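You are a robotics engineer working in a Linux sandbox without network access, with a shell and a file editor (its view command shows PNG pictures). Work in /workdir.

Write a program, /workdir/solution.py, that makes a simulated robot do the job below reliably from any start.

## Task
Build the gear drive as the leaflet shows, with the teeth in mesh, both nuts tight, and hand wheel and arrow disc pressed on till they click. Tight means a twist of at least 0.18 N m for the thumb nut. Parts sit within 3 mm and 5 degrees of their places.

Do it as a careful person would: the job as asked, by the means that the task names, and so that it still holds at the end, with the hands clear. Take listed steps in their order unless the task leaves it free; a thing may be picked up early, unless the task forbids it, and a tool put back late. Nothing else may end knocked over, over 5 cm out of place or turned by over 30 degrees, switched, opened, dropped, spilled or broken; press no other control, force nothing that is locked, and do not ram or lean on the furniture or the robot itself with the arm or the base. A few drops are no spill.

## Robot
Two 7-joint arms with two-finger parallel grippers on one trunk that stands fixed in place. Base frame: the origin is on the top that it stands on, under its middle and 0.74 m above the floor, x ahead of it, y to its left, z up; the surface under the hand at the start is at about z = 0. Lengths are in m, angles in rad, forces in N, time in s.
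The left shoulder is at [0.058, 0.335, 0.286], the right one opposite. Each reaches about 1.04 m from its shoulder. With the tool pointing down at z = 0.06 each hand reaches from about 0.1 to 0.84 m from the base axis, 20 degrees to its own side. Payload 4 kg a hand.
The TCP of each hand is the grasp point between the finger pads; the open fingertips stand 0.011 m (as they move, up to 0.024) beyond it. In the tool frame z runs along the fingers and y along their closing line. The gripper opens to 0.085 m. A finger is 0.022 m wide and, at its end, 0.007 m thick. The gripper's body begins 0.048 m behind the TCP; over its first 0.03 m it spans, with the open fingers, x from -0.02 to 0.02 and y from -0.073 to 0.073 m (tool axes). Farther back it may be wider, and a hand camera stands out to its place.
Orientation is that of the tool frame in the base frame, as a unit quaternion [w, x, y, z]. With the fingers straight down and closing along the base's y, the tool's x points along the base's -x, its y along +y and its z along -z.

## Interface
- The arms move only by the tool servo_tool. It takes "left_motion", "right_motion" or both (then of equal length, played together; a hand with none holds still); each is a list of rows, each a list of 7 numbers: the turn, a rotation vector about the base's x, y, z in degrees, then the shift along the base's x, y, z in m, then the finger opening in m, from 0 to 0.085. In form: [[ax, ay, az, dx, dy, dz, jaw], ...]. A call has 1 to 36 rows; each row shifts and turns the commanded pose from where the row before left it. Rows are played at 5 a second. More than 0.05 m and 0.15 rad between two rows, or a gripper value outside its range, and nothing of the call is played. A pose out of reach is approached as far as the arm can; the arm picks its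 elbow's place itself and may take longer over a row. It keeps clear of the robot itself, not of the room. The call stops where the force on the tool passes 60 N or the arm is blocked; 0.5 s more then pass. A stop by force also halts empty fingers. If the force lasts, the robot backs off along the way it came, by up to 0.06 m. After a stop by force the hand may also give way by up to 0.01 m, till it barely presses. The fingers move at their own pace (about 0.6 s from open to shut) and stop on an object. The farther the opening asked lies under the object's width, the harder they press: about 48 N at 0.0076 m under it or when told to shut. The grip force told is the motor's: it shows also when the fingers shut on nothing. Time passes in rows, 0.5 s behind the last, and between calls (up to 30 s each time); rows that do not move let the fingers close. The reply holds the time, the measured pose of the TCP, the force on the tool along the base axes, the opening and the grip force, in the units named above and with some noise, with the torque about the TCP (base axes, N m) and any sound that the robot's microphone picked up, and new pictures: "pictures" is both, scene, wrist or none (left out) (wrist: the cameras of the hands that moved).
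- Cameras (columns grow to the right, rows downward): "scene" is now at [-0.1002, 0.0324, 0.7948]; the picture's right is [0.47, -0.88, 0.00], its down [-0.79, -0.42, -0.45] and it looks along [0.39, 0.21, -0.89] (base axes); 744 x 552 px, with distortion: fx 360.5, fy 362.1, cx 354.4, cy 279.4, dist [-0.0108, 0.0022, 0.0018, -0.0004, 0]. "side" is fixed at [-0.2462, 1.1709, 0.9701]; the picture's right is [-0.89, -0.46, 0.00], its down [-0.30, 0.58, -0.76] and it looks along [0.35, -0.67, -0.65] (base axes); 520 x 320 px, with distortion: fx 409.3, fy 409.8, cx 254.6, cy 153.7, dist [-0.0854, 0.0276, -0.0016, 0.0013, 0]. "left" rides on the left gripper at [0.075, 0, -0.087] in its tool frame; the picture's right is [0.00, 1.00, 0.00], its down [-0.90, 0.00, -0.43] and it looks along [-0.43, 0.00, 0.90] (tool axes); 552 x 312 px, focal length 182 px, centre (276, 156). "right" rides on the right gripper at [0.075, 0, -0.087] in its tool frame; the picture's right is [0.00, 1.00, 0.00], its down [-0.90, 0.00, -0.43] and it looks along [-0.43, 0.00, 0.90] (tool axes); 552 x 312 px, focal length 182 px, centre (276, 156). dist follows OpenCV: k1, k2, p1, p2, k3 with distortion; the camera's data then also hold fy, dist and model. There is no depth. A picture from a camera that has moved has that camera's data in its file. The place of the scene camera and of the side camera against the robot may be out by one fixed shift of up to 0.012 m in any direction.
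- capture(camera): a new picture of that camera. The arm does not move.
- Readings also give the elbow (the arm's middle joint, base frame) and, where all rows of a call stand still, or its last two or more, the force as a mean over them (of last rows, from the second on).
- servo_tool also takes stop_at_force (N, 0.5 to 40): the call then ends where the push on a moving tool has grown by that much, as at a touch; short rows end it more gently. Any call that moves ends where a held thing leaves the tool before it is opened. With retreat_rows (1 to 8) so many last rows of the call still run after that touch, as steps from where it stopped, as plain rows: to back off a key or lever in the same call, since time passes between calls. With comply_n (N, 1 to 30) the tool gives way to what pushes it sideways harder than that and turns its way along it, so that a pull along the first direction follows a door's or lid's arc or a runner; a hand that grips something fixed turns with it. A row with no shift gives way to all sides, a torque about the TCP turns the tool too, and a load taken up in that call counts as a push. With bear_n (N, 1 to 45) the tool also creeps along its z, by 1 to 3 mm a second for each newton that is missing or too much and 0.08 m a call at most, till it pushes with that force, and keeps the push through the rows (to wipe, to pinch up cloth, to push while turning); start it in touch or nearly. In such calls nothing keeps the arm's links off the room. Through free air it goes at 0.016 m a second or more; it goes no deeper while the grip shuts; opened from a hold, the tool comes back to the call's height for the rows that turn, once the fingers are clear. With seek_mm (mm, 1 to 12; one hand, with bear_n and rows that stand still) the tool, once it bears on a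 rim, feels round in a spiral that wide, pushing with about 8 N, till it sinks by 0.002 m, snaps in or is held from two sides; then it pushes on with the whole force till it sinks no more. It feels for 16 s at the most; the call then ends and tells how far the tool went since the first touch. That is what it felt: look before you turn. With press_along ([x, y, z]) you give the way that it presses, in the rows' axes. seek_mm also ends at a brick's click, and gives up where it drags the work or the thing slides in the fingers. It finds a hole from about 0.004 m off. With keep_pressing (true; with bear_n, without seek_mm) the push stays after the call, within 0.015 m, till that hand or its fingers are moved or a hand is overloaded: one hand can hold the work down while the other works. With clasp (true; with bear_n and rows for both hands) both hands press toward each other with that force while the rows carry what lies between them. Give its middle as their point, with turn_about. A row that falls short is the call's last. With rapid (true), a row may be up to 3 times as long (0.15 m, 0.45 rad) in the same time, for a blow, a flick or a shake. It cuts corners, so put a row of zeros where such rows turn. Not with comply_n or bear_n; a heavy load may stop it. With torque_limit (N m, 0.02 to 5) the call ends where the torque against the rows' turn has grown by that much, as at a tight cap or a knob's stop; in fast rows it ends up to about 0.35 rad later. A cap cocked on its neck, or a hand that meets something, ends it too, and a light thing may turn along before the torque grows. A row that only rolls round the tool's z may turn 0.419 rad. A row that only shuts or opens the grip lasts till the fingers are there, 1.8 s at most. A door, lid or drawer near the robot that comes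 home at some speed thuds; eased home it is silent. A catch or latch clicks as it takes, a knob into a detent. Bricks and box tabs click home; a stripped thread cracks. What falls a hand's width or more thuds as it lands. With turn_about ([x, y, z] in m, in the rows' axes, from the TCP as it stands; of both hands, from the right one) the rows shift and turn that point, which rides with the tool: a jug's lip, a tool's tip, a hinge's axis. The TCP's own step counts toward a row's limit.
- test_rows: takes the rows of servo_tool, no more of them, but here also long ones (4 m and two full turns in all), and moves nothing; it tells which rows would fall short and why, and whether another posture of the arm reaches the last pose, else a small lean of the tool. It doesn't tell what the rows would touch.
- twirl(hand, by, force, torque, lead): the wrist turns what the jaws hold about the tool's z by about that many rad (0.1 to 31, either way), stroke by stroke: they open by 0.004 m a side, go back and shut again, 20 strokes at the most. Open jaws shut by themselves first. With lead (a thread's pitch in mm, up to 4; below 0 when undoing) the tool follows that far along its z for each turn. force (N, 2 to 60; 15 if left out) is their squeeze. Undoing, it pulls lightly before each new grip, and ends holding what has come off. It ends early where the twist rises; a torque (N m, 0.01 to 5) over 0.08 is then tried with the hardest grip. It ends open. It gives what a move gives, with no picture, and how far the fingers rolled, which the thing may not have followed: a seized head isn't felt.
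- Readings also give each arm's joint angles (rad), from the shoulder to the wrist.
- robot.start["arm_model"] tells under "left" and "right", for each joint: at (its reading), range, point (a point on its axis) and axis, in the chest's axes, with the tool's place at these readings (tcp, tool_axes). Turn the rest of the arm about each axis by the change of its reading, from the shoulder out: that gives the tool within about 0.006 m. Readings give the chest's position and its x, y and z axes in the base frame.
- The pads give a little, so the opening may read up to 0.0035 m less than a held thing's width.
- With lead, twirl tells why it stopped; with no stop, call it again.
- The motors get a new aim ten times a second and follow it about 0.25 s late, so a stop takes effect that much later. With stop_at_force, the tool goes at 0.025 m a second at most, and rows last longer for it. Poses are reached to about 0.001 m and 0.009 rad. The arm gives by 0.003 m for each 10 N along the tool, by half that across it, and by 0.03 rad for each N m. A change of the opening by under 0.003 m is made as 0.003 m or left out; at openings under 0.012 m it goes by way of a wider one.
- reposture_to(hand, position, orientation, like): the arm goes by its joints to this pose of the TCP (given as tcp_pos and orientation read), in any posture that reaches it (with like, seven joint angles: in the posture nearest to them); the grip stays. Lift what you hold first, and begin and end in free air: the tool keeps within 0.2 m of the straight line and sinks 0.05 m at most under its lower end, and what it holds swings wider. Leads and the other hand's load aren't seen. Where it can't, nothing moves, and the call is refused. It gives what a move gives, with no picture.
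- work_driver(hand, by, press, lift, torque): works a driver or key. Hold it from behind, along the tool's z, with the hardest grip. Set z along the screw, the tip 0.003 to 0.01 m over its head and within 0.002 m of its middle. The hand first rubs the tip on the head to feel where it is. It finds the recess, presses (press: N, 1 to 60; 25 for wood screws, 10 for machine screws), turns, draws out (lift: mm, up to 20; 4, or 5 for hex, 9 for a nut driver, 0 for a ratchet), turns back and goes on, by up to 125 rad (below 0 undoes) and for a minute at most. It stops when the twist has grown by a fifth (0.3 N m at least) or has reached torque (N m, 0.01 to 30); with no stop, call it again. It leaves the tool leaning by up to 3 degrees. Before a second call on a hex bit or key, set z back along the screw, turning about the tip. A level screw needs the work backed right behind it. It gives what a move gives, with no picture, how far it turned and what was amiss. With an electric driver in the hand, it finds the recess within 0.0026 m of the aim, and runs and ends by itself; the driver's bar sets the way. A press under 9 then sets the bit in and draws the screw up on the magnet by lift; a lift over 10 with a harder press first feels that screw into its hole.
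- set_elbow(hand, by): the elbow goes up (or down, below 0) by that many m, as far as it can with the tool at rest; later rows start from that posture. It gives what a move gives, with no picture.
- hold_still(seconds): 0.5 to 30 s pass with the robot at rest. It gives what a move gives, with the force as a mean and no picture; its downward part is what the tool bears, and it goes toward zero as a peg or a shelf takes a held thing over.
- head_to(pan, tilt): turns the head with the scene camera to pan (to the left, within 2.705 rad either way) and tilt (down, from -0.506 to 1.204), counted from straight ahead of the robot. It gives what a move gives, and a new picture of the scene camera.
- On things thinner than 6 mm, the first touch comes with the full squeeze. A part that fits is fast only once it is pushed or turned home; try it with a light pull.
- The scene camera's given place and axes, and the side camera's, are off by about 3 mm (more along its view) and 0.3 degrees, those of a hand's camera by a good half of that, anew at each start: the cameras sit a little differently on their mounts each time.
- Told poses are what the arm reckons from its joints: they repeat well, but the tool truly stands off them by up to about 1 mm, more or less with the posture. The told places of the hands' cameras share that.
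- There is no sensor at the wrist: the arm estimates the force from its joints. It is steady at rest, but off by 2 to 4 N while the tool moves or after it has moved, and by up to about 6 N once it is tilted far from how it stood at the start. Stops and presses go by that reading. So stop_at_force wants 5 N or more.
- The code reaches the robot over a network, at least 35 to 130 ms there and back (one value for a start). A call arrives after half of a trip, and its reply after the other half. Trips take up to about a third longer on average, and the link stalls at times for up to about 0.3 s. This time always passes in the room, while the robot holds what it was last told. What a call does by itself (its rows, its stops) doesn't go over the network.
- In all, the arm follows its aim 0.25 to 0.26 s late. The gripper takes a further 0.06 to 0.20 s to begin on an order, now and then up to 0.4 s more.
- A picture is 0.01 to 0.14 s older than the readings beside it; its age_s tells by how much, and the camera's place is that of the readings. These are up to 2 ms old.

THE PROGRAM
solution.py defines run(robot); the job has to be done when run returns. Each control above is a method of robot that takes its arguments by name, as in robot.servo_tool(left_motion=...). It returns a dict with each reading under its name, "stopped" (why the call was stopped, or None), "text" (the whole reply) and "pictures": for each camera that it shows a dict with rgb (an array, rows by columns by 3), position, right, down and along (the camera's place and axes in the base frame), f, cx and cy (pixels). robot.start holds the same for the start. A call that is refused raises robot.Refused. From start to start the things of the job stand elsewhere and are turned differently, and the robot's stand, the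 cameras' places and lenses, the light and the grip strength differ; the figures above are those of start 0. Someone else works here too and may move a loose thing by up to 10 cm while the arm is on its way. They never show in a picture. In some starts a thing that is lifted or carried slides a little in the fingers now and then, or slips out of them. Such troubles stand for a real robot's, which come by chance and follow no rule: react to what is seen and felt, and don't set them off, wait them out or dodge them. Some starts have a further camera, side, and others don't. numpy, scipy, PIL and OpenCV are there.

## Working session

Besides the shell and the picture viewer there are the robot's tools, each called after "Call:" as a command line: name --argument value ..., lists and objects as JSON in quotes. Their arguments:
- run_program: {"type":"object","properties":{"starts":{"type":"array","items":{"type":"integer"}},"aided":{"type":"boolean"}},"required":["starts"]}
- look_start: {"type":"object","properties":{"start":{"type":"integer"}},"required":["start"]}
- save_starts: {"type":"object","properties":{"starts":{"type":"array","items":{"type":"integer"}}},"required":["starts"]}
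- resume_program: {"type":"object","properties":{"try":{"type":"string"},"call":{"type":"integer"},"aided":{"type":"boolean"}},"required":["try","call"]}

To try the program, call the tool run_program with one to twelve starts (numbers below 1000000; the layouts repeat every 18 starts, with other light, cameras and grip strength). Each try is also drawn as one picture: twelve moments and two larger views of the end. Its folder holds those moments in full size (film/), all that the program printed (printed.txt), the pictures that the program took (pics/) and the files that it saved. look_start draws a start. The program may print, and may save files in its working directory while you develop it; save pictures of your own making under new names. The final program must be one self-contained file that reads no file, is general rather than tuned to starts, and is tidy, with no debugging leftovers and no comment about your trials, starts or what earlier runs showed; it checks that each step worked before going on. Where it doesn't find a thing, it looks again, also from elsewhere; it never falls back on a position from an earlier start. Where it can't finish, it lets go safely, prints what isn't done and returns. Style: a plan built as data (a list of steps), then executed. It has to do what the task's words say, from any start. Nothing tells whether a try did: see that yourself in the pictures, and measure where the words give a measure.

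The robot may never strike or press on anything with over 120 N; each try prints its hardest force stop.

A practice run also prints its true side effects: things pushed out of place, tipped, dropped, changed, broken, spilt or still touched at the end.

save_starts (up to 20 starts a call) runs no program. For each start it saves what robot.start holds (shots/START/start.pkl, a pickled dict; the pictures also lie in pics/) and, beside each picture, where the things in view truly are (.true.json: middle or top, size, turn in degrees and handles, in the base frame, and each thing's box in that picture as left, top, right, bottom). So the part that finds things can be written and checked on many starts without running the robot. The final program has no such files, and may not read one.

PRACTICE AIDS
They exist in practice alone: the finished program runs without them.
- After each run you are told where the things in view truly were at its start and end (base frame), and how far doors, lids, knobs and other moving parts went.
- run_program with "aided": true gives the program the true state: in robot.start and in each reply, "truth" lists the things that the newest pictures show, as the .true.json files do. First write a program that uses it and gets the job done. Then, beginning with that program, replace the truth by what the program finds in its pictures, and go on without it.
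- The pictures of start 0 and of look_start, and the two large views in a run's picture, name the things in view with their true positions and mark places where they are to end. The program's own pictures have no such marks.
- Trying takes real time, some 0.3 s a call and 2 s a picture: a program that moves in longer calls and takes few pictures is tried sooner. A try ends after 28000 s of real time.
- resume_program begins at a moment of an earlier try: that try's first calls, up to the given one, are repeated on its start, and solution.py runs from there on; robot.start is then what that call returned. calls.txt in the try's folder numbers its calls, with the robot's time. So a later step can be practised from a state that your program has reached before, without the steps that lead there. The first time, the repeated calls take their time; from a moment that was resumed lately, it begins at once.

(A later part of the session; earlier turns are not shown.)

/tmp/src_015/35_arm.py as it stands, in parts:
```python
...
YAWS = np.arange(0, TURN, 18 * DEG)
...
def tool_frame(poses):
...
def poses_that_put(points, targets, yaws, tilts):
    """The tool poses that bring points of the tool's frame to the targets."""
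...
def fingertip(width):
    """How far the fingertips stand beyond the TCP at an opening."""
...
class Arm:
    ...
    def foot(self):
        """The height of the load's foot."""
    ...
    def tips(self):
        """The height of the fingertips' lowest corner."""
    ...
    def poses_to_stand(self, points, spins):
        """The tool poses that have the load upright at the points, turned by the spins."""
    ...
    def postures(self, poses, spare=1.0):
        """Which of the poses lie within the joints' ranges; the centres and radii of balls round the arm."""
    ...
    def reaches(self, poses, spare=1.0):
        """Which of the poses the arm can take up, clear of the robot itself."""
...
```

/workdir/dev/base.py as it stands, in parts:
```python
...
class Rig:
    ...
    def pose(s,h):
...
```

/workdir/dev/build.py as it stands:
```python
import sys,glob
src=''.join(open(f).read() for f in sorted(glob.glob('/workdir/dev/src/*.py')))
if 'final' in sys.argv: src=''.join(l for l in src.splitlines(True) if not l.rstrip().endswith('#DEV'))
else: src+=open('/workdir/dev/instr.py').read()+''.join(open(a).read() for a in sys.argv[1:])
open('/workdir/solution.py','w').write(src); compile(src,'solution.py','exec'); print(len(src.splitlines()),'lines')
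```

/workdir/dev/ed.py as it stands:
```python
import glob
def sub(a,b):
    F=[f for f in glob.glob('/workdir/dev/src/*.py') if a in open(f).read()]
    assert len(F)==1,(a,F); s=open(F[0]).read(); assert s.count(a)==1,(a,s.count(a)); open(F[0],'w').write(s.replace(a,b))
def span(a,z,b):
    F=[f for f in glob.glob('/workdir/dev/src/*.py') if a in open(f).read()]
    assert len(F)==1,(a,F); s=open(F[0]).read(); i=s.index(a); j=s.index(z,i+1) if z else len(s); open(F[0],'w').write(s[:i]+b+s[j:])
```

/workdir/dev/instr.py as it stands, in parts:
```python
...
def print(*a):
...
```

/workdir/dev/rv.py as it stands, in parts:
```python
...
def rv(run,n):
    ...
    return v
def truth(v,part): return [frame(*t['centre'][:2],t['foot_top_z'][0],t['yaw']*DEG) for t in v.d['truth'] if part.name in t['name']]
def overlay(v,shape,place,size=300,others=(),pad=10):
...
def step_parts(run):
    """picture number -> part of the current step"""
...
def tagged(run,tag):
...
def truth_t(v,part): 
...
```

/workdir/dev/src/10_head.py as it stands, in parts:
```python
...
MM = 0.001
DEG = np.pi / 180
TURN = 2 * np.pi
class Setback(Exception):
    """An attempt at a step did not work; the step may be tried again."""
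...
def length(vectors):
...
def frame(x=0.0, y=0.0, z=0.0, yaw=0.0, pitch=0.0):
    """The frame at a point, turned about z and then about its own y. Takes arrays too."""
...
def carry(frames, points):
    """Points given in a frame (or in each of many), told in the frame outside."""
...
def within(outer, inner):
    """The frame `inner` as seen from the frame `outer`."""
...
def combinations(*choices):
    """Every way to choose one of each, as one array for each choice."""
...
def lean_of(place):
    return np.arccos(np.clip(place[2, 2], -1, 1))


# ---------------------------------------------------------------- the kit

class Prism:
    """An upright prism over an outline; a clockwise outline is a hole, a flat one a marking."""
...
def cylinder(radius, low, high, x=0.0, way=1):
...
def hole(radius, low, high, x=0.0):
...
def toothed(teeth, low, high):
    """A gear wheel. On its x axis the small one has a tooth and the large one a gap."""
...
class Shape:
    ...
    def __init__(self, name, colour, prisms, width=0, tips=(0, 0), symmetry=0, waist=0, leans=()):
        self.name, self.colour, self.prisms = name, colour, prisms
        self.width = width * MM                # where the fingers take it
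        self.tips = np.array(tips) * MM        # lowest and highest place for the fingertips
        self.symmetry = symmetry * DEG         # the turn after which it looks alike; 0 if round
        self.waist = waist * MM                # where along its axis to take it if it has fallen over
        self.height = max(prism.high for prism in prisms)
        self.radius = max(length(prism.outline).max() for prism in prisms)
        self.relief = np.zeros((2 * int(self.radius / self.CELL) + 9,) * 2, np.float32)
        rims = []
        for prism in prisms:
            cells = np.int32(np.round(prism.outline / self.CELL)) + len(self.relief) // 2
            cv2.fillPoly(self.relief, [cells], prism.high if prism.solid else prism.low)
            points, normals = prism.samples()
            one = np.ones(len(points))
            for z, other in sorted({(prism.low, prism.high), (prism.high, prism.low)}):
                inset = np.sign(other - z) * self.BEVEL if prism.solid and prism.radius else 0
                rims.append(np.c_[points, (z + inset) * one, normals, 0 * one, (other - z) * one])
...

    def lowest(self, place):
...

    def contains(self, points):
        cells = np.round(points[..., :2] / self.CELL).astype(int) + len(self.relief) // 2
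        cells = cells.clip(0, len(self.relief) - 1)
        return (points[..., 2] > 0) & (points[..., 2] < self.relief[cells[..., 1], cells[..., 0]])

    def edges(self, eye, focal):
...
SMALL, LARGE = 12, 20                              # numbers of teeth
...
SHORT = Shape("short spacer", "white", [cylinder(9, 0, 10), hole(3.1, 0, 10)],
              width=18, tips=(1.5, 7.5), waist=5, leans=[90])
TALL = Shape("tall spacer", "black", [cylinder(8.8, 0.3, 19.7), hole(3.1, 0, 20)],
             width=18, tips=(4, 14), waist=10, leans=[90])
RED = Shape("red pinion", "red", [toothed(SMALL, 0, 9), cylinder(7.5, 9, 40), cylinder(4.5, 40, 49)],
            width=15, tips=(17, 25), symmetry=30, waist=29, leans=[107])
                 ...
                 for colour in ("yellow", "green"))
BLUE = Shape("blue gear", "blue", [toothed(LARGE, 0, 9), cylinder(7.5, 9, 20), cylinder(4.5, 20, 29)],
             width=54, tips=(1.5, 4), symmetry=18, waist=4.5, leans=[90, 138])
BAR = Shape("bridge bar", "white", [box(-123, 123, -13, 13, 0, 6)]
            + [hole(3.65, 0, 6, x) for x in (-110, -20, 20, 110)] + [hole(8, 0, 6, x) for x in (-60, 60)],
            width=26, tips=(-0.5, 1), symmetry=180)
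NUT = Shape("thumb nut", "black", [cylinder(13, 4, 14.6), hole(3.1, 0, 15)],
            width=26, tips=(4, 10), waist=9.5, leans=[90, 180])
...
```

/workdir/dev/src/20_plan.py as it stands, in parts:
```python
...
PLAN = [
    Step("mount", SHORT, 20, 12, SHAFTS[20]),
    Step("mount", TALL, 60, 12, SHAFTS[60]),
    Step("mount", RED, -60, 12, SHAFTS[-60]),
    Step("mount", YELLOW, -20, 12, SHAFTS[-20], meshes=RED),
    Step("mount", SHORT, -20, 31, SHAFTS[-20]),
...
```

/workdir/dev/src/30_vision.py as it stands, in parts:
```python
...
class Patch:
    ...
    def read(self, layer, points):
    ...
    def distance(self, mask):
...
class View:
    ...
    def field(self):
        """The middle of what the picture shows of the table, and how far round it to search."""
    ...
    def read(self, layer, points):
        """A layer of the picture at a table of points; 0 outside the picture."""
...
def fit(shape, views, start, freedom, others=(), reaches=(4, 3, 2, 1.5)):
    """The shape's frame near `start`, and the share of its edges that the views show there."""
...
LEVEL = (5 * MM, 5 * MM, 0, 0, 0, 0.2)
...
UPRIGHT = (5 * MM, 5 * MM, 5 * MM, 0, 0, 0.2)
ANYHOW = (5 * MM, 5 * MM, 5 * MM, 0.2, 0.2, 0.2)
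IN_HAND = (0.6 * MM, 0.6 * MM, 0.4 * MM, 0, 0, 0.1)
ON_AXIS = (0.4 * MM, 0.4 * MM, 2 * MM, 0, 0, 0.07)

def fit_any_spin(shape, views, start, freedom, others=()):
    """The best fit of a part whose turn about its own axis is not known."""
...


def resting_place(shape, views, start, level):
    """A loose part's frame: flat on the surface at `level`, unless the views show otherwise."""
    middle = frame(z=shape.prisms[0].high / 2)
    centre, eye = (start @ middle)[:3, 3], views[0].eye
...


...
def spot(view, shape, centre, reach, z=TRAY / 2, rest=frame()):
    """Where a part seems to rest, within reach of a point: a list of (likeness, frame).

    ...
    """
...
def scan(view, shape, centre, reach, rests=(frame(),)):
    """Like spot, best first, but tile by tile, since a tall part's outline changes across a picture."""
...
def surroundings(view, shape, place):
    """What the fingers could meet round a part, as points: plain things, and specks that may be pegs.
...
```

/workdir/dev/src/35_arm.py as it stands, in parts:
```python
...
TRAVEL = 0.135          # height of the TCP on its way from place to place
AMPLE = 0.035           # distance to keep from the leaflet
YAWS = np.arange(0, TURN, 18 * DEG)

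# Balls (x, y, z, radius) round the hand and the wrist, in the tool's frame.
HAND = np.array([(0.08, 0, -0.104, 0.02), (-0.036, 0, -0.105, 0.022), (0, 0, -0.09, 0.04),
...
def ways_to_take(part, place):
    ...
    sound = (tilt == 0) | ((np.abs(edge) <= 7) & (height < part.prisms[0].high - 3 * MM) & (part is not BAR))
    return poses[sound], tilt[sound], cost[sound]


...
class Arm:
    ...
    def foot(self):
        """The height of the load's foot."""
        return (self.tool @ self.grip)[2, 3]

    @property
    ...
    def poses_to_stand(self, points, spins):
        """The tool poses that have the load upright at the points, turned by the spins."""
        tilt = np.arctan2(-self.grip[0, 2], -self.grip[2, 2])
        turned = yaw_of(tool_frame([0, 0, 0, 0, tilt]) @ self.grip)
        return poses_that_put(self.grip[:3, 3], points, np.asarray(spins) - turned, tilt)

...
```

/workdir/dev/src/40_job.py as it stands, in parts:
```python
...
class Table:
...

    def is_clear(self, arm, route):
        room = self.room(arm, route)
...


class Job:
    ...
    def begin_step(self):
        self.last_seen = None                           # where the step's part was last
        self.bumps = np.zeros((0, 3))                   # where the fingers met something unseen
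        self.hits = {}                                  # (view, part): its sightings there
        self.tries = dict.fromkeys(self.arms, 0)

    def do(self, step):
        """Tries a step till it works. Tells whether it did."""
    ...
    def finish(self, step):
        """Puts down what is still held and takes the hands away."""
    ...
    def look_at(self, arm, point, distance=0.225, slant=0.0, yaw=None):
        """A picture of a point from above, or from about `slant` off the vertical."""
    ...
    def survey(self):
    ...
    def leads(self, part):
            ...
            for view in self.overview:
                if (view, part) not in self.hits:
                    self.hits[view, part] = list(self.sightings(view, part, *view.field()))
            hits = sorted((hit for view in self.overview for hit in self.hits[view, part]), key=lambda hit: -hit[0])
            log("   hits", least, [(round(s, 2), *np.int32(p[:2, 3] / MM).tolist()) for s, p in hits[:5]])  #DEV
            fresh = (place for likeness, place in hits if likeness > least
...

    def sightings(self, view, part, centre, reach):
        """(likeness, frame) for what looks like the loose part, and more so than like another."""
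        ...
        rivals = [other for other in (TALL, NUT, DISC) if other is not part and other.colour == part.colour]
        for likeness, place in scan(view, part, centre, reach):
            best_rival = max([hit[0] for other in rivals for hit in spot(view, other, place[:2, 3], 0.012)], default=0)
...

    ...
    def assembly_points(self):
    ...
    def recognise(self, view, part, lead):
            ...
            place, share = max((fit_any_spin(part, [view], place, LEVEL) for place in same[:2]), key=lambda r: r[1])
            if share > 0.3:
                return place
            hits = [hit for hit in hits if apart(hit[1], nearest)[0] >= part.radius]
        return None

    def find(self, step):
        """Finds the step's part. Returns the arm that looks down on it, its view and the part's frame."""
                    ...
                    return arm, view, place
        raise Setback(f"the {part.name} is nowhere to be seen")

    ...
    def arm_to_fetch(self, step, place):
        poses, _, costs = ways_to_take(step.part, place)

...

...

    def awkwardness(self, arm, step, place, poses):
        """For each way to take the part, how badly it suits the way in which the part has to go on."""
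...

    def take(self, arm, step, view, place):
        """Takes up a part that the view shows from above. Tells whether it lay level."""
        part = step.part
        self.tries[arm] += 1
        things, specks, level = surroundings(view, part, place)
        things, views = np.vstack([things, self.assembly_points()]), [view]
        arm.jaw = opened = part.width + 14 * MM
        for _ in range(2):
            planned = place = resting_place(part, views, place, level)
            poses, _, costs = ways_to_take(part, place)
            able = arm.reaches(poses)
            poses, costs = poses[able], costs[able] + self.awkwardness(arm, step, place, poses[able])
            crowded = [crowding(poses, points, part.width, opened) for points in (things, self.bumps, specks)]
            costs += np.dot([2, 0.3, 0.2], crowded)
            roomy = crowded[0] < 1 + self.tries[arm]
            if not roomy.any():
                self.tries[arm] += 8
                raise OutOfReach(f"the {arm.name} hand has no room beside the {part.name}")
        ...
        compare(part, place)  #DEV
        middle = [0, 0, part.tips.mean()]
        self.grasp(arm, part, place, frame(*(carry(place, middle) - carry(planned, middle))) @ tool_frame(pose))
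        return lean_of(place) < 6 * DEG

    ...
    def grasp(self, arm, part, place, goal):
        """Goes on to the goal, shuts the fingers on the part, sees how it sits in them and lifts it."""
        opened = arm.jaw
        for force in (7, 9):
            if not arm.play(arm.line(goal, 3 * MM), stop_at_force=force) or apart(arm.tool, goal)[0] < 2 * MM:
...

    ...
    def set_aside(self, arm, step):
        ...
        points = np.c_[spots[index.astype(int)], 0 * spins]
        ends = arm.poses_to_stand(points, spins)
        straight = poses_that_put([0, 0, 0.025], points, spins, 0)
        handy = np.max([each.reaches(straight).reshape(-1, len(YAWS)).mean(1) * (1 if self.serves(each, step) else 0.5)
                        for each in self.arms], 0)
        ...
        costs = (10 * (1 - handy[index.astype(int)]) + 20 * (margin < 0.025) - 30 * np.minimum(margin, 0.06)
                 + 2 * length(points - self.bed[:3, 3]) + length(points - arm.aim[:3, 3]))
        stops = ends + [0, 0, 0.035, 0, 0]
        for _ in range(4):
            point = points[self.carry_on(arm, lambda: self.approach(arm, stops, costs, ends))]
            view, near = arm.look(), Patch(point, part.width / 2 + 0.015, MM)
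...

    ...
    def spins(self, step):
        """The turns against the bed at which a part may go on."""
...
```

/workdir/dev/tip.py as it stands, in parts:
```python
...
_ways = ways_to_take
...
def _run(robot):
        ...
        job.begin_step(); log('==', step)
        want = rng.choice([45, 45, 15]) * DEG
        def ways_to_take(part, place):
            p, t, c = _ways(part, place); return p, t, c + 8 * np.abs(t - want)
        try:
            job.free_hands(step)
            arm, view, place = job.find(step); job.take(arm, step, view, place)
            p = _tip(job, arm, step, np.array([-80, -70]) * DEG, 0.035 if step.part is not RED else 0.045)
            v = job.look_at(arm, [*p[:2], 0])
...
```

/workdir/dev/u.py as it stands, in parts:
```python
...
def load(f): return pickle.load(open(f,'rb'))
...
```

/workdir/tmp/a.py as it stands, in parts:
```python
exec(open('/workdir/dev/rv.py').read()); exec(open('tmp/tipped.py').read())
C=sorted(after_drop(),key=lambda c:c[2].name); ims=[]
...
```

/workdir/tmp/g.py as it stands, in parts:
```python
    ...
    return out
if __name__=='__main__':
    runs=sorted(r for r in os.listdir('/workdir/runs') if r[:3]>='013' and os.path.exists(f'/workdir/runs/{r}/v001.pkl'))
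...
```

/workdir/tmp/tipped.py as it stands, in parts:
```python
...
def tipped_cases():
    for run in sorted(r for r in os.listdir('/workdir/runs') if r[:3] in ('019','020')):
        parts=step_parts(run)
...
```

View /workdir/tmp/a.png

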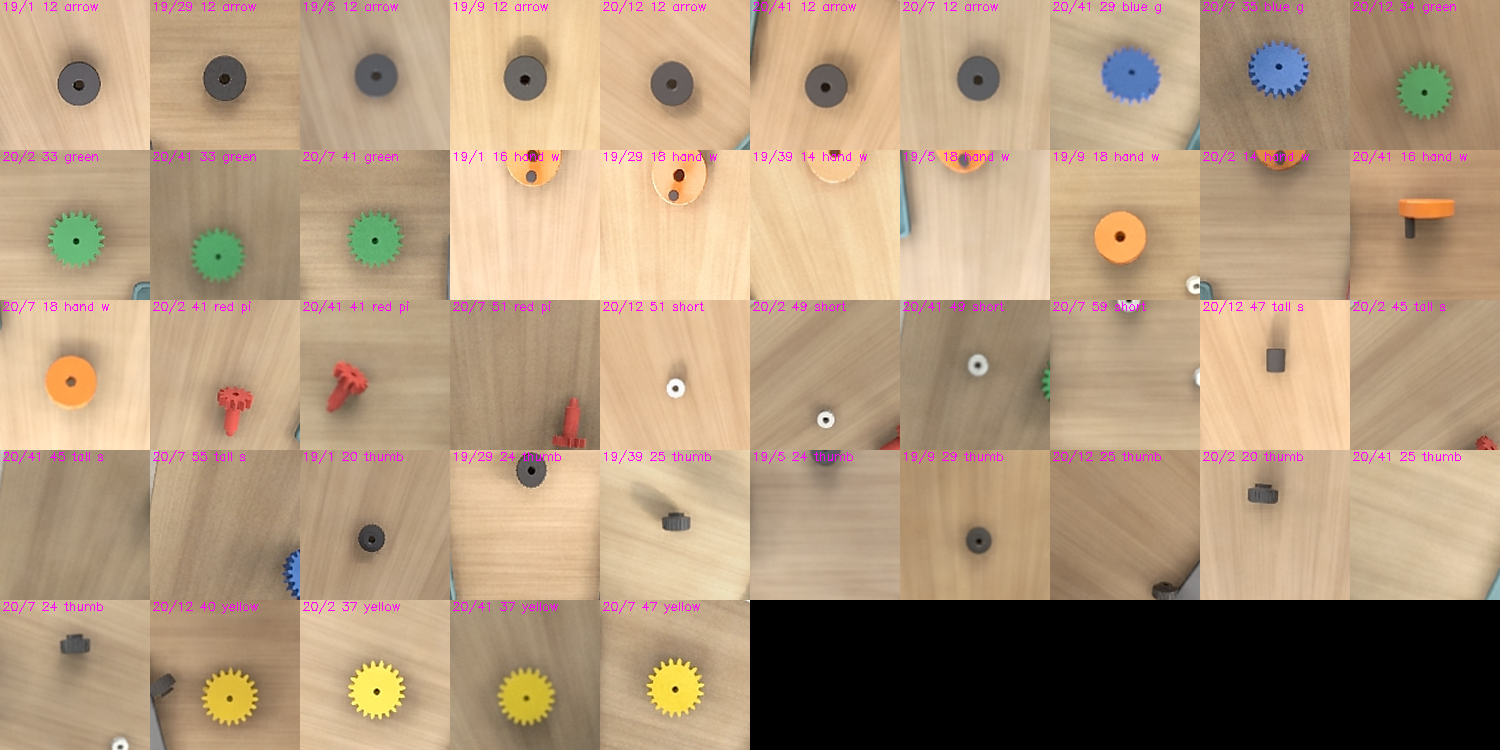

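```bash
cd /workdir && python - <<'E'
import sys; sys.path.insert(0,'dev')
from ed import *
sub('''        self.relief = np.zeros((2 * int(self.radius / self.CELL) + 9,) * 2, np.float32)
        rims = []
        for prism in prisms:
            cells = np.int32(np.round(prism.outline / self.CELL)) + len(self.relief) // 2
            cv2.fillPoly(self.relief, [cells], prism.high if prism.solid else prism.low)
''','''        self.top = self.relief((p, p.high if p.solid else p.low) for p in sorted(prisms, key=lambda p: p.high))
        self.bottom = self.relief((p, p.low) for p in sorted(prisms, key=lambda p: -p.low))
        rims = []
        for prism in prisms:
''')
sub('''    def contains(self, points):
        cells = np.round(points[..., :2] / self.CELL).astype(int) + len(self.relief) // 2
        cells = cells.clip(0, len(self.relief) - 1)
        return (points[..., 2] > 0) & (points[..., 2] < self.relief[cells[..., 1], cells[..., 0]])
''','''    def relief(self, layers):
        """A map of heights, painted with (prism, height) pairs one over the other."""
        heights = np.zeros((2 * int(self.radius / self.CELL) + 9,) * 2, np.float32)
        for prism, height in layers:
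            cv2.fillPoly(heights, [np.int32(np.round(prism.outline / self.CELL)) + len(heights) // 2], height)
        return heights

    def contains(self, points):
        cells = np.round(points[..., :2] / self.CELL).astype(int) + len(self.top) // 2
        column, row = np.moveaxis(cells.clip(0, len(self.top) - 1), -1, 0)
        return (self.bottom[row, column] < points[..., 2]) & (points[..., 2] < self.top[row, column])
''')
sub('''[toothed(SMALL, 0, 9), cylinder(7.5, 9, 40)''','''[toothed(SMALL, 0, 9), hole(3.3, 0, 9), cylinder(7.5, 9, 40)''')
sub('''[toothed(LARGE, 0, 9), cylinder(7.5, 9, 20)''','''[toothed(LARGE, 0, 9), hole(3.3, 0, 9), cylinder(7.5, 9, 20)''')
sub('''[cylinder(13, 4, 14.6), hole(3.1, 0, 15)]''','''[cylinder(13, 4, 14.6), cylinder(7.5, 0, 4), hole(3.1, 0, 15)]''')
sub('''def resting_place(shape, views, start, level):
    """A loose part's frame: flat on the surface at `level`, unless the views show otherwise."""
''','''def attitude(shape, views, start, level):
    """The frame of a part that may have fallen over: upright, unless another way fits clearly better."""
    centre, found = carry(start, [0, 0, shape.height / 2]), [(0, start)]
    for rest in shape.rests:
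        for likeness, place in spot(views[0], shape, centre, 0.015, level, rest)[:1]:
            place, _ = fit_any_spin(shape, views[:1], place, LEVEL)
            place, share = fit(shape, views, place, LYING)
            log("   attitude", f"{lean_of(place) / DEG:.0f} likeness {likeness:.2f} share {share:.2f} low {shape.lowest(place) / MM:.1f}")  #DEV
            found.append((share + 0.3 * likeness - 0.03 * has_fallen(place)
                          - 0.04 * max(0, (level - shape.lowest(place)) / MM - 1), place))
    return max(found, key=lambda result: result[0])[1]


def resting_place(shape, views, start, level):
    """A loose part's frame: flat on the surface at `level`, unless the views show otherwise."""
    if has_fallen(start):
        return fit(shape, views, start, LYING)[0]
''')
sub('''IN_HAND = (''','''LYING = (5 * MM, 5 * MM, 3 * MM, 0.03, 0.03, 0.2)
IN_HAND = (''')
sub('''    return np.arccos(np.clip(place[2, 2], -1, 1))
''','''    return np.arccos(np.clip(place[2, 2], -1, 1))


def has_fallen(place):
    return lean_of(place) > 45 * DEG
''')
E
cat > tmp/h.py <<'E'
exec(open('/workdir/dev/rv.py').read()); exec(open('tmp/tipped.py').read())
from multiprocessing import Pool
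L=[]
def log(*a): L.append(a[1])
def one(c):
    run,n,part,t=c; L.clear()
    views=[rv(run,n),rv(run,n+1)]
    lev=t['foot_top_z'][0] if t['tilt']<5 else 0
    p=attitude(part,views,frame(*t['centre'][:2],0),lev)
    return f"{run} {n} {part.name} true {t['tilt']} got {lean_of(p)/DEG:.0f} err {(carry(p,[0,0,part.height/2])-t['centre'])/MM} | "+' | '.join(L).replace('likeness ','').replace('share ',''), abs(lean_of(p)/DEG-t['tilt'])>20
if __name__=='__main__':
    for s,bad in Pool(2).map(one,sorted(tipped_cases(),key=lambda c:c[2].name)): print('!!' if bad else '  ',s)
    C=[]
    for run in sorted(r for r in os.listdir('/workdir/runs') if r[:3] in ('014','015')):
        parts=step_parts(run)
        for n in tagged(run,'near'):
            if n+1 in tagged(run,'again') and parts[n] is not BAR:
                t=truth_t(rv(run,n+1),parts[n])
                if t and t['tilt']<5: C.append((run,n,parts[n],t))
    R=Pool(2).map(one,C); print(len(R))
    for s,bad in R:
        if bad: print(s)
E
time python tmp/h.py
```

```text
   019_start29 13 arrow disc true 180 got 179 err [-0.01 -0.7  -0.59] | 1 0.97 0.78 low -0.4 | 92 0.43 0.22 low 0.7 | 179 0.97 0.90 low -0.6
   019_start5 13 arrow disc true 180 got 179 err [-0.33  1.25 -1.62] | 1 0.96 0.70 low -1.5 | 90 0.45 0.20 low -1.7 | 179 0.95 0.82 low -1.9
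   019_start9 13 arrow disc true 180 got 179 err [ 0.02 -0.08  0.07] | 1 0.90 0.77 low 0.2 | 91 0.52 0.25 low 1.5 | 179 0.90 0.89 low 0.0
   020_start12 13 arrow disc true 180 got 179 err [ 0.3   0.35 -0.87] | 0 0.93 0.76 low -0.7 | 90 0.45 0.19 low -0.6 | 179 0.93 0.87 low -0.9
   020_start7 13 arrow disc true 180 got 180 err [-1.05  0.31 -0.76] | 0 0.94 0.72 low -0.6 | 91 0.45 0.22 low 1.6 | 180 0.94 0.84 low -0.8
!! 020_start7 36 blue gear true 140 got 2 err [-2.65 -5.02  8.61] | 2 0.90 0.37 low 6.1 | 139 0.91 0.27 low 0.6
   020_start12 35 green double gear true 180 got 180 err [ 0.08  0.64 -0.61] | 1 0.96 0.46 low 9.3 | 88 0.52 0.20 low -2.8 | 180 0.98 0.74 low -0.2
   020_start7 42 green double gear true 180 got 179 err [-0.65 -0.43 -0.48] | 1 0.99 0.33 low 1.2 | 88 0.49 0.21 low -1.2 | 179 0.97 0.85 low -0.2
   019_start29 19 hand wheel true 0 got 1 err [-0.66 -0.25 -0.8 ] | 1 0.48 0.57 low -0.9 | 91 0.56 0.26 low 1.9 | 153 0.49 0.40 low -20.8
   019_start39 15 hand wheel true 0 got 1 err [-1.39  0.12 -0.37] | 1 0.62 0.73 low -0.4 | 91 0.45 0.18 low 0.3 | 155 0.54 0.41 low -21.2
   019_start5 19 hand wheel true 0 got 0 err [ 0.45  0.22 -0.24] | 0 0.96 0.74 low -0.3 | 154 0.93 0.33 low -13.7
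!! 019_start9 19 hand wheel true 153 got 2 err [-3.28 -1.    8.08] | 2 0.95 0.32 low 0.9 | 91 0.42 0.15 low -1.3 | 152 0.98 0.74 low -15.8
   020_start2 15 hand wheel true 0 got 0 err [ 0.25 -0.54 -0.37] | 0 0.95 0.79 low -0.4 | 155 0.92 0.59 low -11.9
   020_start7 19 hand wheel true 153 got 154 err [-0.6   0.01 -2.41] | 3 0.96 0.41 low 2.6 | 93 0.42 0.15 low -3.4 | 154 0.98 0.71 low -5.2
   019_start29 25 thumb nut true 0 got 1 err [-0.19 -0.87 -0.96] | 1 0.95 0.85 low -0.5 | 90 0.87 0.34 low -3.2 | 179 0.97 0.54 low 2.9
   019_start39 26 thumb nut true 90 got 90 err [0.72 0.14 0.23] | 0 0.65 0.38 low -1.0 | 90 0.95 0.65 low 0.3 | 180 0.66 0.34 low 3.2
   019_start5 25 thumb nut true 0 got 0 err [-0.87  1.15 -2.01] | 0 0.95 0.79 low -1.5 | 90 0.86 0.33 low -5.1 | 179 0.96 0.52 low 1.6
   020_start12 26 thumb nut true 90 got 89 err [ 0.6   1.4  -0.47] | 0 0.63 0.33 low 0.7 | 89 0.81 0.51 low -0.4 | 180 0.64 0.31 low 3.4
   020_start2 21 thumb nut true 90 got 90 err [ 0.76 -0.29 -0.96] | 0 0.67 0.30 low -0.5 | 90 0.92 0.58 low -0.9 | 180 0.67 0.22 low 3.5
   020_start7 25 thumb nut true 90 got 90 err [-1.03 -1.49 -0.02] | 1 0.67 0.21 low 2.4 | 90 0.95 0.57 low 0.0 | 180 0.68 0.20 low 1.2
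274
real	1m39.340s
user	2m54.996s
sys	0m4.755s
```

```bash
cd /workdir && python - <<'E'
import sys; sys.path.insert(0,'dev')
from ed import *
span('def fit_any_spin(','def attitude(','''def fit_any_spin(shape, views, start, freedom):
    """The best fit of a part whose turn about its own axis is not known."""
    step = 20 * DEG if shape.symmetry > np.pi else 4.5 * DEG
    starts = start @ frame(yaw=[0] if shape is BAR else np.arange(0, max(shape.symmetry, step), step))
    starts = starts[shape.lowest(starts) > shape.lowest(start) - MM]
    return max((fit(shape, views, each, freedom) for each in starts), key=lambda result: result[1])


''')
span('def attitude(','def resting_place(','''def attitude(shape, views, start, level):
    """The frame of a part that may have fallen over: upright, unless another way fits clearly better."""
    found = [(0, start)]
    for rest in shape.rests:
        for likeness, place in spot(views[0], shape, carry(start, [0, 0, shape.height / 2]), 0.015, level, rest)[:1]:
            pivot, upness = frame(*carry(place, [0, 0, shape.waist])), abs(rest[2, 2])
            turns = frame(yaw=[0] if upness > 0.99 else YAWS if upness > 0.5 else [0, np.pi])
            place, _ = max((fit_any_spin(shape, views, way, UPRIGHT) for way in pivot @ turns @ within(pivot, place)),
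                           key=lambda result: result[1])
            place, share = fit(shape, views, place, LYING)
            log("   attitude", f"{lean_of(place) / DEG:.0f} likeness {likeness:.2f} share {share:.2f} low {shape.lowest(place) / MM:.1f}")  #DEV
            sunk = max(0, level - MM - shape.lowest(place))
            found.append((share + 0.3 * likeness - 0.03 * has_fallen(place) - 0.04 * sunk / MM, place))
    return max(found, key=lambda result: result[0])[1]


''')
# grasps
sub('''def ways_to_take(part, place):
    """Tool poses that have the part between the pads, their tilt against it, and their cost."""
''','''def ways_to_right(part, place):
    """Tool poses that hold a fallen part so that swinging the hand over stands it up, and their cost."""
    axis, tip = place[:3, 2], fingertip(part.width)
    yaw, tilt, slide, deep = combinations(np.arctan2(axis[1], axis[0]) + YAWS, np.linspace(*TILTS, 12),
                                          [0, -3.5, 3.5, -7, 7], [1, 4, 8])
    poses = poses_that_put(np.c_[slide * MM, 0 * slide, tip - deep * MM], carry(place, [0, 0, part.waist]), yaw, tilt)
    tools = tool_frame(poses)
    x, y, z = (axis @ tools[:, :3, :3]).T
    left_over = np.abs(np.arctan2(-x, -z) - np.arctan2(-x, -z).clip(*TILTS))
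    cost = (left_over / (10 * DEG) + np.abs(y) / (4 * DEG) + tilt ** 2 + np.arccos(-z.clip(-1, 1)) ** 2
            + (slide / 9) ** 2 - deep / 8)
    corners = carry(tools, [(-0.011, 0, tip), (0.011, 0, tip)])[..., 2].min(1)
    sound = (np.abs(y) < 10 * DEG) & (corners > part.lowest(place) + MM) & (left_over < lean_of(place) - 60 * DEG)
    return poses[sound], cost[sound]


def ways_to_take(part, place):
    """Tool poses that have the part between the pads, and their cost."""
    if has_fallen(place):
        return ways_to_right(part, place)
''')
sub('''    return poses[sound], tilt[sound], cost[sound]''','''    return poses[sound], cost[sound]''')
sub('''YAWS = np.arange(0, TURN, 18 * DEG)
''','''YAWS = np.arange(0, TURN, 18 * DEG)
TILTS = (-65 * DEG, 45 * DEG)     # between these the hand and its camera stay off the table
''')
import re
f='/workdir/dev/src/40_job.py'; s=open(f).read(); s=s.replace('poses, _, costs = ways_to_take','poses, costs = ways_to_take'); open(f,'w').write(s)
sub('''        """The tool poses that have the load upright at the points, turned by the spins."""
        tilt = np.arctan2(-self.grip[0, 2], -self.grip[2, 2])
''','''        """The tool poses that have the load at the points, as upright as can be, turned by the spins."""
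        tilt = np.arctan2(-self.grip[0, 2], -self.grip[2, 2]).clip(*TILTS)
''')
# job
sub('''        self.bumps = np.zeros((0, 3)) ''','''        self.upset = False                              # whether it may have fallen over
        self.bumps = np.zeros((0, 3)) ''')
sub('''        self.hits = {}                                  # (view, part): its sightings there''','''        self.hits = {}                                  # (view, part, upset): its sightings there''')
sub('''                if (view, part) not in self.hits:
                    self.hits[view, part] = list(self.sightings(view, part, *view.field()))
            hits = sorted((hit for view in self.overview for hit in self.hits[view, part]), key=lambda hit: -hit[0])
''','''                if (view, part, self.upset) not in self.hits:
                    self.hits[view, part, self.upset] = list(self.sightings(view, part, *view.field()))
            hits = [hit for view in self.overview for hit in self.hits[view, part, self.upset]]
            hits.sort(key=lambda hit: -hit[0])
''')
sub('''        for likeness, place in scan(view, part, centre, reach):''','''        for likeness, place in scan(view, part, centre, reach, part.rests if self.upset else part.rests[:1]):''')
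sub('''            if share > 0.3:
                return place
            hits = [hit''','''            if share > (0.2 if self.upset else 0.3):
                return place
            hits = [hit''')
sub('''        raise Setback(f"the {part.name} is nowhere to be seen")''','''        self.upset = True
        raise Setback(f"the {part.name} is nowhere to be seen")''')
span('''    def take(self, arm, step, view, place):''','''            crowded = [crowding''','''    def take(self, arm, step, view, place):
        """Takes up a part that the view shows from above. Tells whether it lay level."""
        part, views = step.part, [view]
        self.tries[arm] += 1
        if self.upset and part is not BAR:
            views.append(self.look_at(arm, place[:3, 3], 0.19, 40 * DEG))
            self.last_seen = place = attitude(part, views, place, surroundings(view, part, place)[2])
        things, specks, level = surroundings(view, part, place)
        things = np.vstack([things, self.assembly_points()])
        arm.jaw = opened = part.width + 14 * MM
        for _ in range(2):
            planned = place = resting_place(part, views, place, level)
            poses, costs = ways_to_take(part, place)
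            able = arm.reaches(poses)
            poses, costs = poses[able], costs[able] + self.table.clutter(arm, poses[able])
            costs += 0 if has_fallen(place) else self.awkwardness(arm, step, place, poses)
''')
sub('''        middle = [0, 0, part.tips.mean()]
        self.grasp(arm, part, place, frame(*(carry(place, middle) - carry(planned, middle))) @ tool_frame(pose))''','''        shift = carry(place, [0, 0, part.waist]) - carry(planned, [0, 0, part.waist])
        self.grasp(arm, part, place, frame(*shift) @ tool_frame(pose))''')
sub('''        opened = arm.jaw
        for force in (7, 9):''','''        opened, self.upset = arm.jaw, True
        for force in (7, 9):''')
sub('''    def is_clear(self, arm, route):''','''    def clutter(self, arm, poses):
        """How much of the hand and arm, behind the fingers, hangs low over other things at each pose."""
        _, centres, radii = arm.postures(poses)
        over = self.patch.read(self.patch.distance(~self.bare), centres) < radii
        behind = length(centres - poses[:, None, :3]) > 0.08
        return (np.maximum(TALLEST - centres[..., 2] + radii, 0) * (over & behind)).max(1) / 0.01

    def is_clear(self, arm, route):''')
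sub('''AMPLE = 0.035 ''','''TALLEST = 0.07          # of what else lies on the table
AMPLE = 0.035 ''')
sub('''        ends = arm.poses_to_stand(points, spins)
        straight''','''        ends = arm.poses_to_stand(points, spins)
        ends[:, 2] -= min(part.lowest(tool_frame(ends[:1]) @ arm.grip), default=0)
        straight''')
sub('''                 + 2 * length(points - self.bed[:3, 3]) + length(points - arm.aim[:3, 3]))''','''                 + 2 * length(points - self.bed[:3, 3]) + length(points - arm.aim[:3, 3])
                 + 3 * self.table.clutter(arm, ends))''')
sub('''        """The height of the load's foot."""
        return (self.tool @ self.grip)[2, 3]
''','''        """The height of the load's foot, or of its lowest point if it is not upright."""
        place = self.tool @ self.grip
        return self.load.lowest(place) if lean_of(place) > 6 * DEG else place[2, 3]
''')
sub('''        for _ in range(4):
            arm, view, place = self.find(step)''','''        for _ in range(5):
            arm, view, place = self.find(step)''')
E
time python tmp/h.py | cut -c1-210; tail -3 runs/020_start41/calls.txt runs/020_start7/calls.txt runs/020_start2/calls.txt runs/020_start12/calls.txt | cut -c1-100
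```

```text
   019_start29 13 arrow disc true 180 got 179 err [-0.02 -0.7  -0.58] | 1 0.97 0.78 low -0.4 | 89 0.43 0.25 low 2.0 | 179 0.97 0.90 low -0.8
   019_start5 13 arrow disc true 180 got 179 err [-0.32  1.27 -1.78] | 1 0.96 0.70 low -1.7 | 91 0.45 0.19 low -5.4 | 179 0.95 0.82 low -1.8
   019_start9 13 arrow disc true 180 got 179 err [ 0.02 -0.07  0.06] | 1 0.90 0.77 low 0.2 | 89 0.52 0.20 low 2.6 | 179 0.90 0.89 low 0.0
   020_start12 13 arrow disc true 180 got 179 err [ 0.3   0.36 -0.86] | 1 0.93 0.77 low -0.7 | 90 0.45 0.22 low -3.7 | 179 0.93 0.88 low -1.1
   020_start7 13 arrow disc true 180 got 180 err [-1.02  0.28 -0.83] | 0 0.94 0.72 low -0.6 | 91 0.45 0.20 low 4.5 | 180 0.94 0.84 low -0.9
   020_start7 36 blue gear true 140 got 140 err [-0.51 -0.94 -1.08] | 0 0.90 0.38 low 6.6 | 140 0.91 0.87 low -1.6
   020_start12 35 green double gear true 180 got 180 err [ 0.08  0.64 -0.63] | 1 0.96 0.47 low 9.4 | 88 0.52 0.20 low -3.1 | 180 0.98 0.74 low -0.3
   020_start7 42 green double gear true 180 got 179 err [-0.65 -0.44 -0.48] | 1 0.99 0.33 low 1.3 | 88 0.49 0.21 low 1.2 | 179 0.97 0.85 low -0.2
   019_start29 19 hand wheel true 0 got 1 err [-0.66 -0.25 -0.82] | 1 0.48 0.57 low -0.9 | 90 0.56 0.24 low 5.5 | 155 0.49 0.37 low -10.8
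   019_start39 15 hand wheel true 0 got 1 err [-1.4   0.14 -0.38] | 1 0.62 0.73 low -0.4 | 91 0.45 0.20 low 6.3 | 155 0.54 0.49 low -11.0
   019_start5 19 hand wheel true 0 got 0 err [ 0.44  0.22 -0.21] | 0 0.96 0.73 low -0.2 | 155 0.93 0.52 low -5.9
   019_start9 19 hand wheel true 153 got 152 err [ 0.28 -0.91 -1.25] | 2 0.95 0.36 low 1.8 | 88 0.42 0.16 low -1.3 | 152 0.98 0.77 low -1.4
   020_start2 15 hand wheel true 0 got 0 err [ 0.25 -0.54 -0.37] | 0 0.95 0.79 low -0.4 | 155 0.92 0.65 low -10.4
   020_start7 19 hand wheel true 153 got 154 err [-0.33  0.04 -2.46] | 4 0.96 0.41 low 6.9 | 89 0.42 0.17 low -4.8 | 154 0.98 0.68 low -2.1
   019_start29 25 thumb nut true 0 got 1 err [-0.18 -0.89 -0.97] | 1 0.95 0.85 low -0.5 | 90 0.87 0.43 low -4.6 | 179 0.97 0.54 low 3.0
   019_start39 26 thumb nut true 90 got 90 err [0.72 0.15 0.25] | 0 0.65 0.41 low 2.5 | 90 0.95 0.65 low 0.3 | 180 0.66 0.34 low 3.4
   019_start5 25 thumb nut true 0 got 0 err [-0.9   1.15 -2.11] | 0 0.95 0.79 low -1.6 | 90 0.86 0.36 low -6.3 | 179 0.96 0.51 low 1.7
   020_start12 26 thumb nut true 90 got 89 err [ 0.61  1.4  -0.5 ] | 0 0.63 0.32 low 0.2 | 89 0.81 0.51 low -0.5 | 180 0.64 0.31 low 3.8
   020_start2 21 thumb nut true 90 got 90 err [ 0.78 -0.31 -1.09] | 0 0.67 0.30 low -1.4 | 90 0.92 0.58 low -1.0 | 180 0.67 0.26 low 7.3
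   020_start7 25 thumb nut true 90 got 90 err [-1.01 -1.51 -0.01] | 0 0.67 0.23 low 5.3 | 90 0.95 0.57 low 0.1 | 180 0.68 0.20 low 0.7
274
015_start16 48 blue gear true 0 got 138 err [-2.68  3.28 -1.88] | 1 0.91 0.45 low -1.7 | 90 0.40 0.14 low 2.8 | 138 0.90 0.28 low 4.1
real	2m35.429s
user	4m42.062s
sys	0m5.050s
tail: option used in invalid context -- 3
```

```bash
cd /workdir && python - <<'E'
import sys; sys.path.insert(0,'dev')
from ed import *
sub('''sunk = max(0, level - MM - shape.lowest(place))''','''sunk = np.clip(level - MM - shape.lowest(place), 0, 3 * MM)''')
s=open('dev/tip.py').read()
s=s.replace('''            p, t, c = _ways(part, place); return p, t, c + 8 * np.abs(t - want)''','''            p, c = _ways(part, place); return p, c + 8 * np.abs(p[:, 4] - want)''')
s=s.replace("< 0.5)]","< 0.4) & (patch.xy[::5, ::5, 0] > 0.1)]")
s=s.replace("0.035 if step.part is not RED else 0.045","{RED: 0.04, TALL: 0.02, SHORT: 0.02, NUT: 0.025}.get(step.part, 0.035)")
s=s.replace("want = rng.choice([45, 45, 15]) * DEG","want = (15 if step.part in (TALL, SHORT) else rng.choice([45, 45, 15])) * DEG")
s+='''    ways_to_take = _ways; del job.awkwardness; job.survey(); log('######## BUILD')
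    begin = job.begin_step
    def begin_step(): begin(); job.upset = True
    job.begin_step = begin_step; steps = list(PLAN)
    while steps and job.do(steps[0]): steps.pop(0)
    job.finish((steps or PLAN)[0]); print(len(steps), 'left')
'''
open('dev/tip.py','w').write(s)
E
python dev/build.py dev/tip.py
```

```text
1714 lines
```

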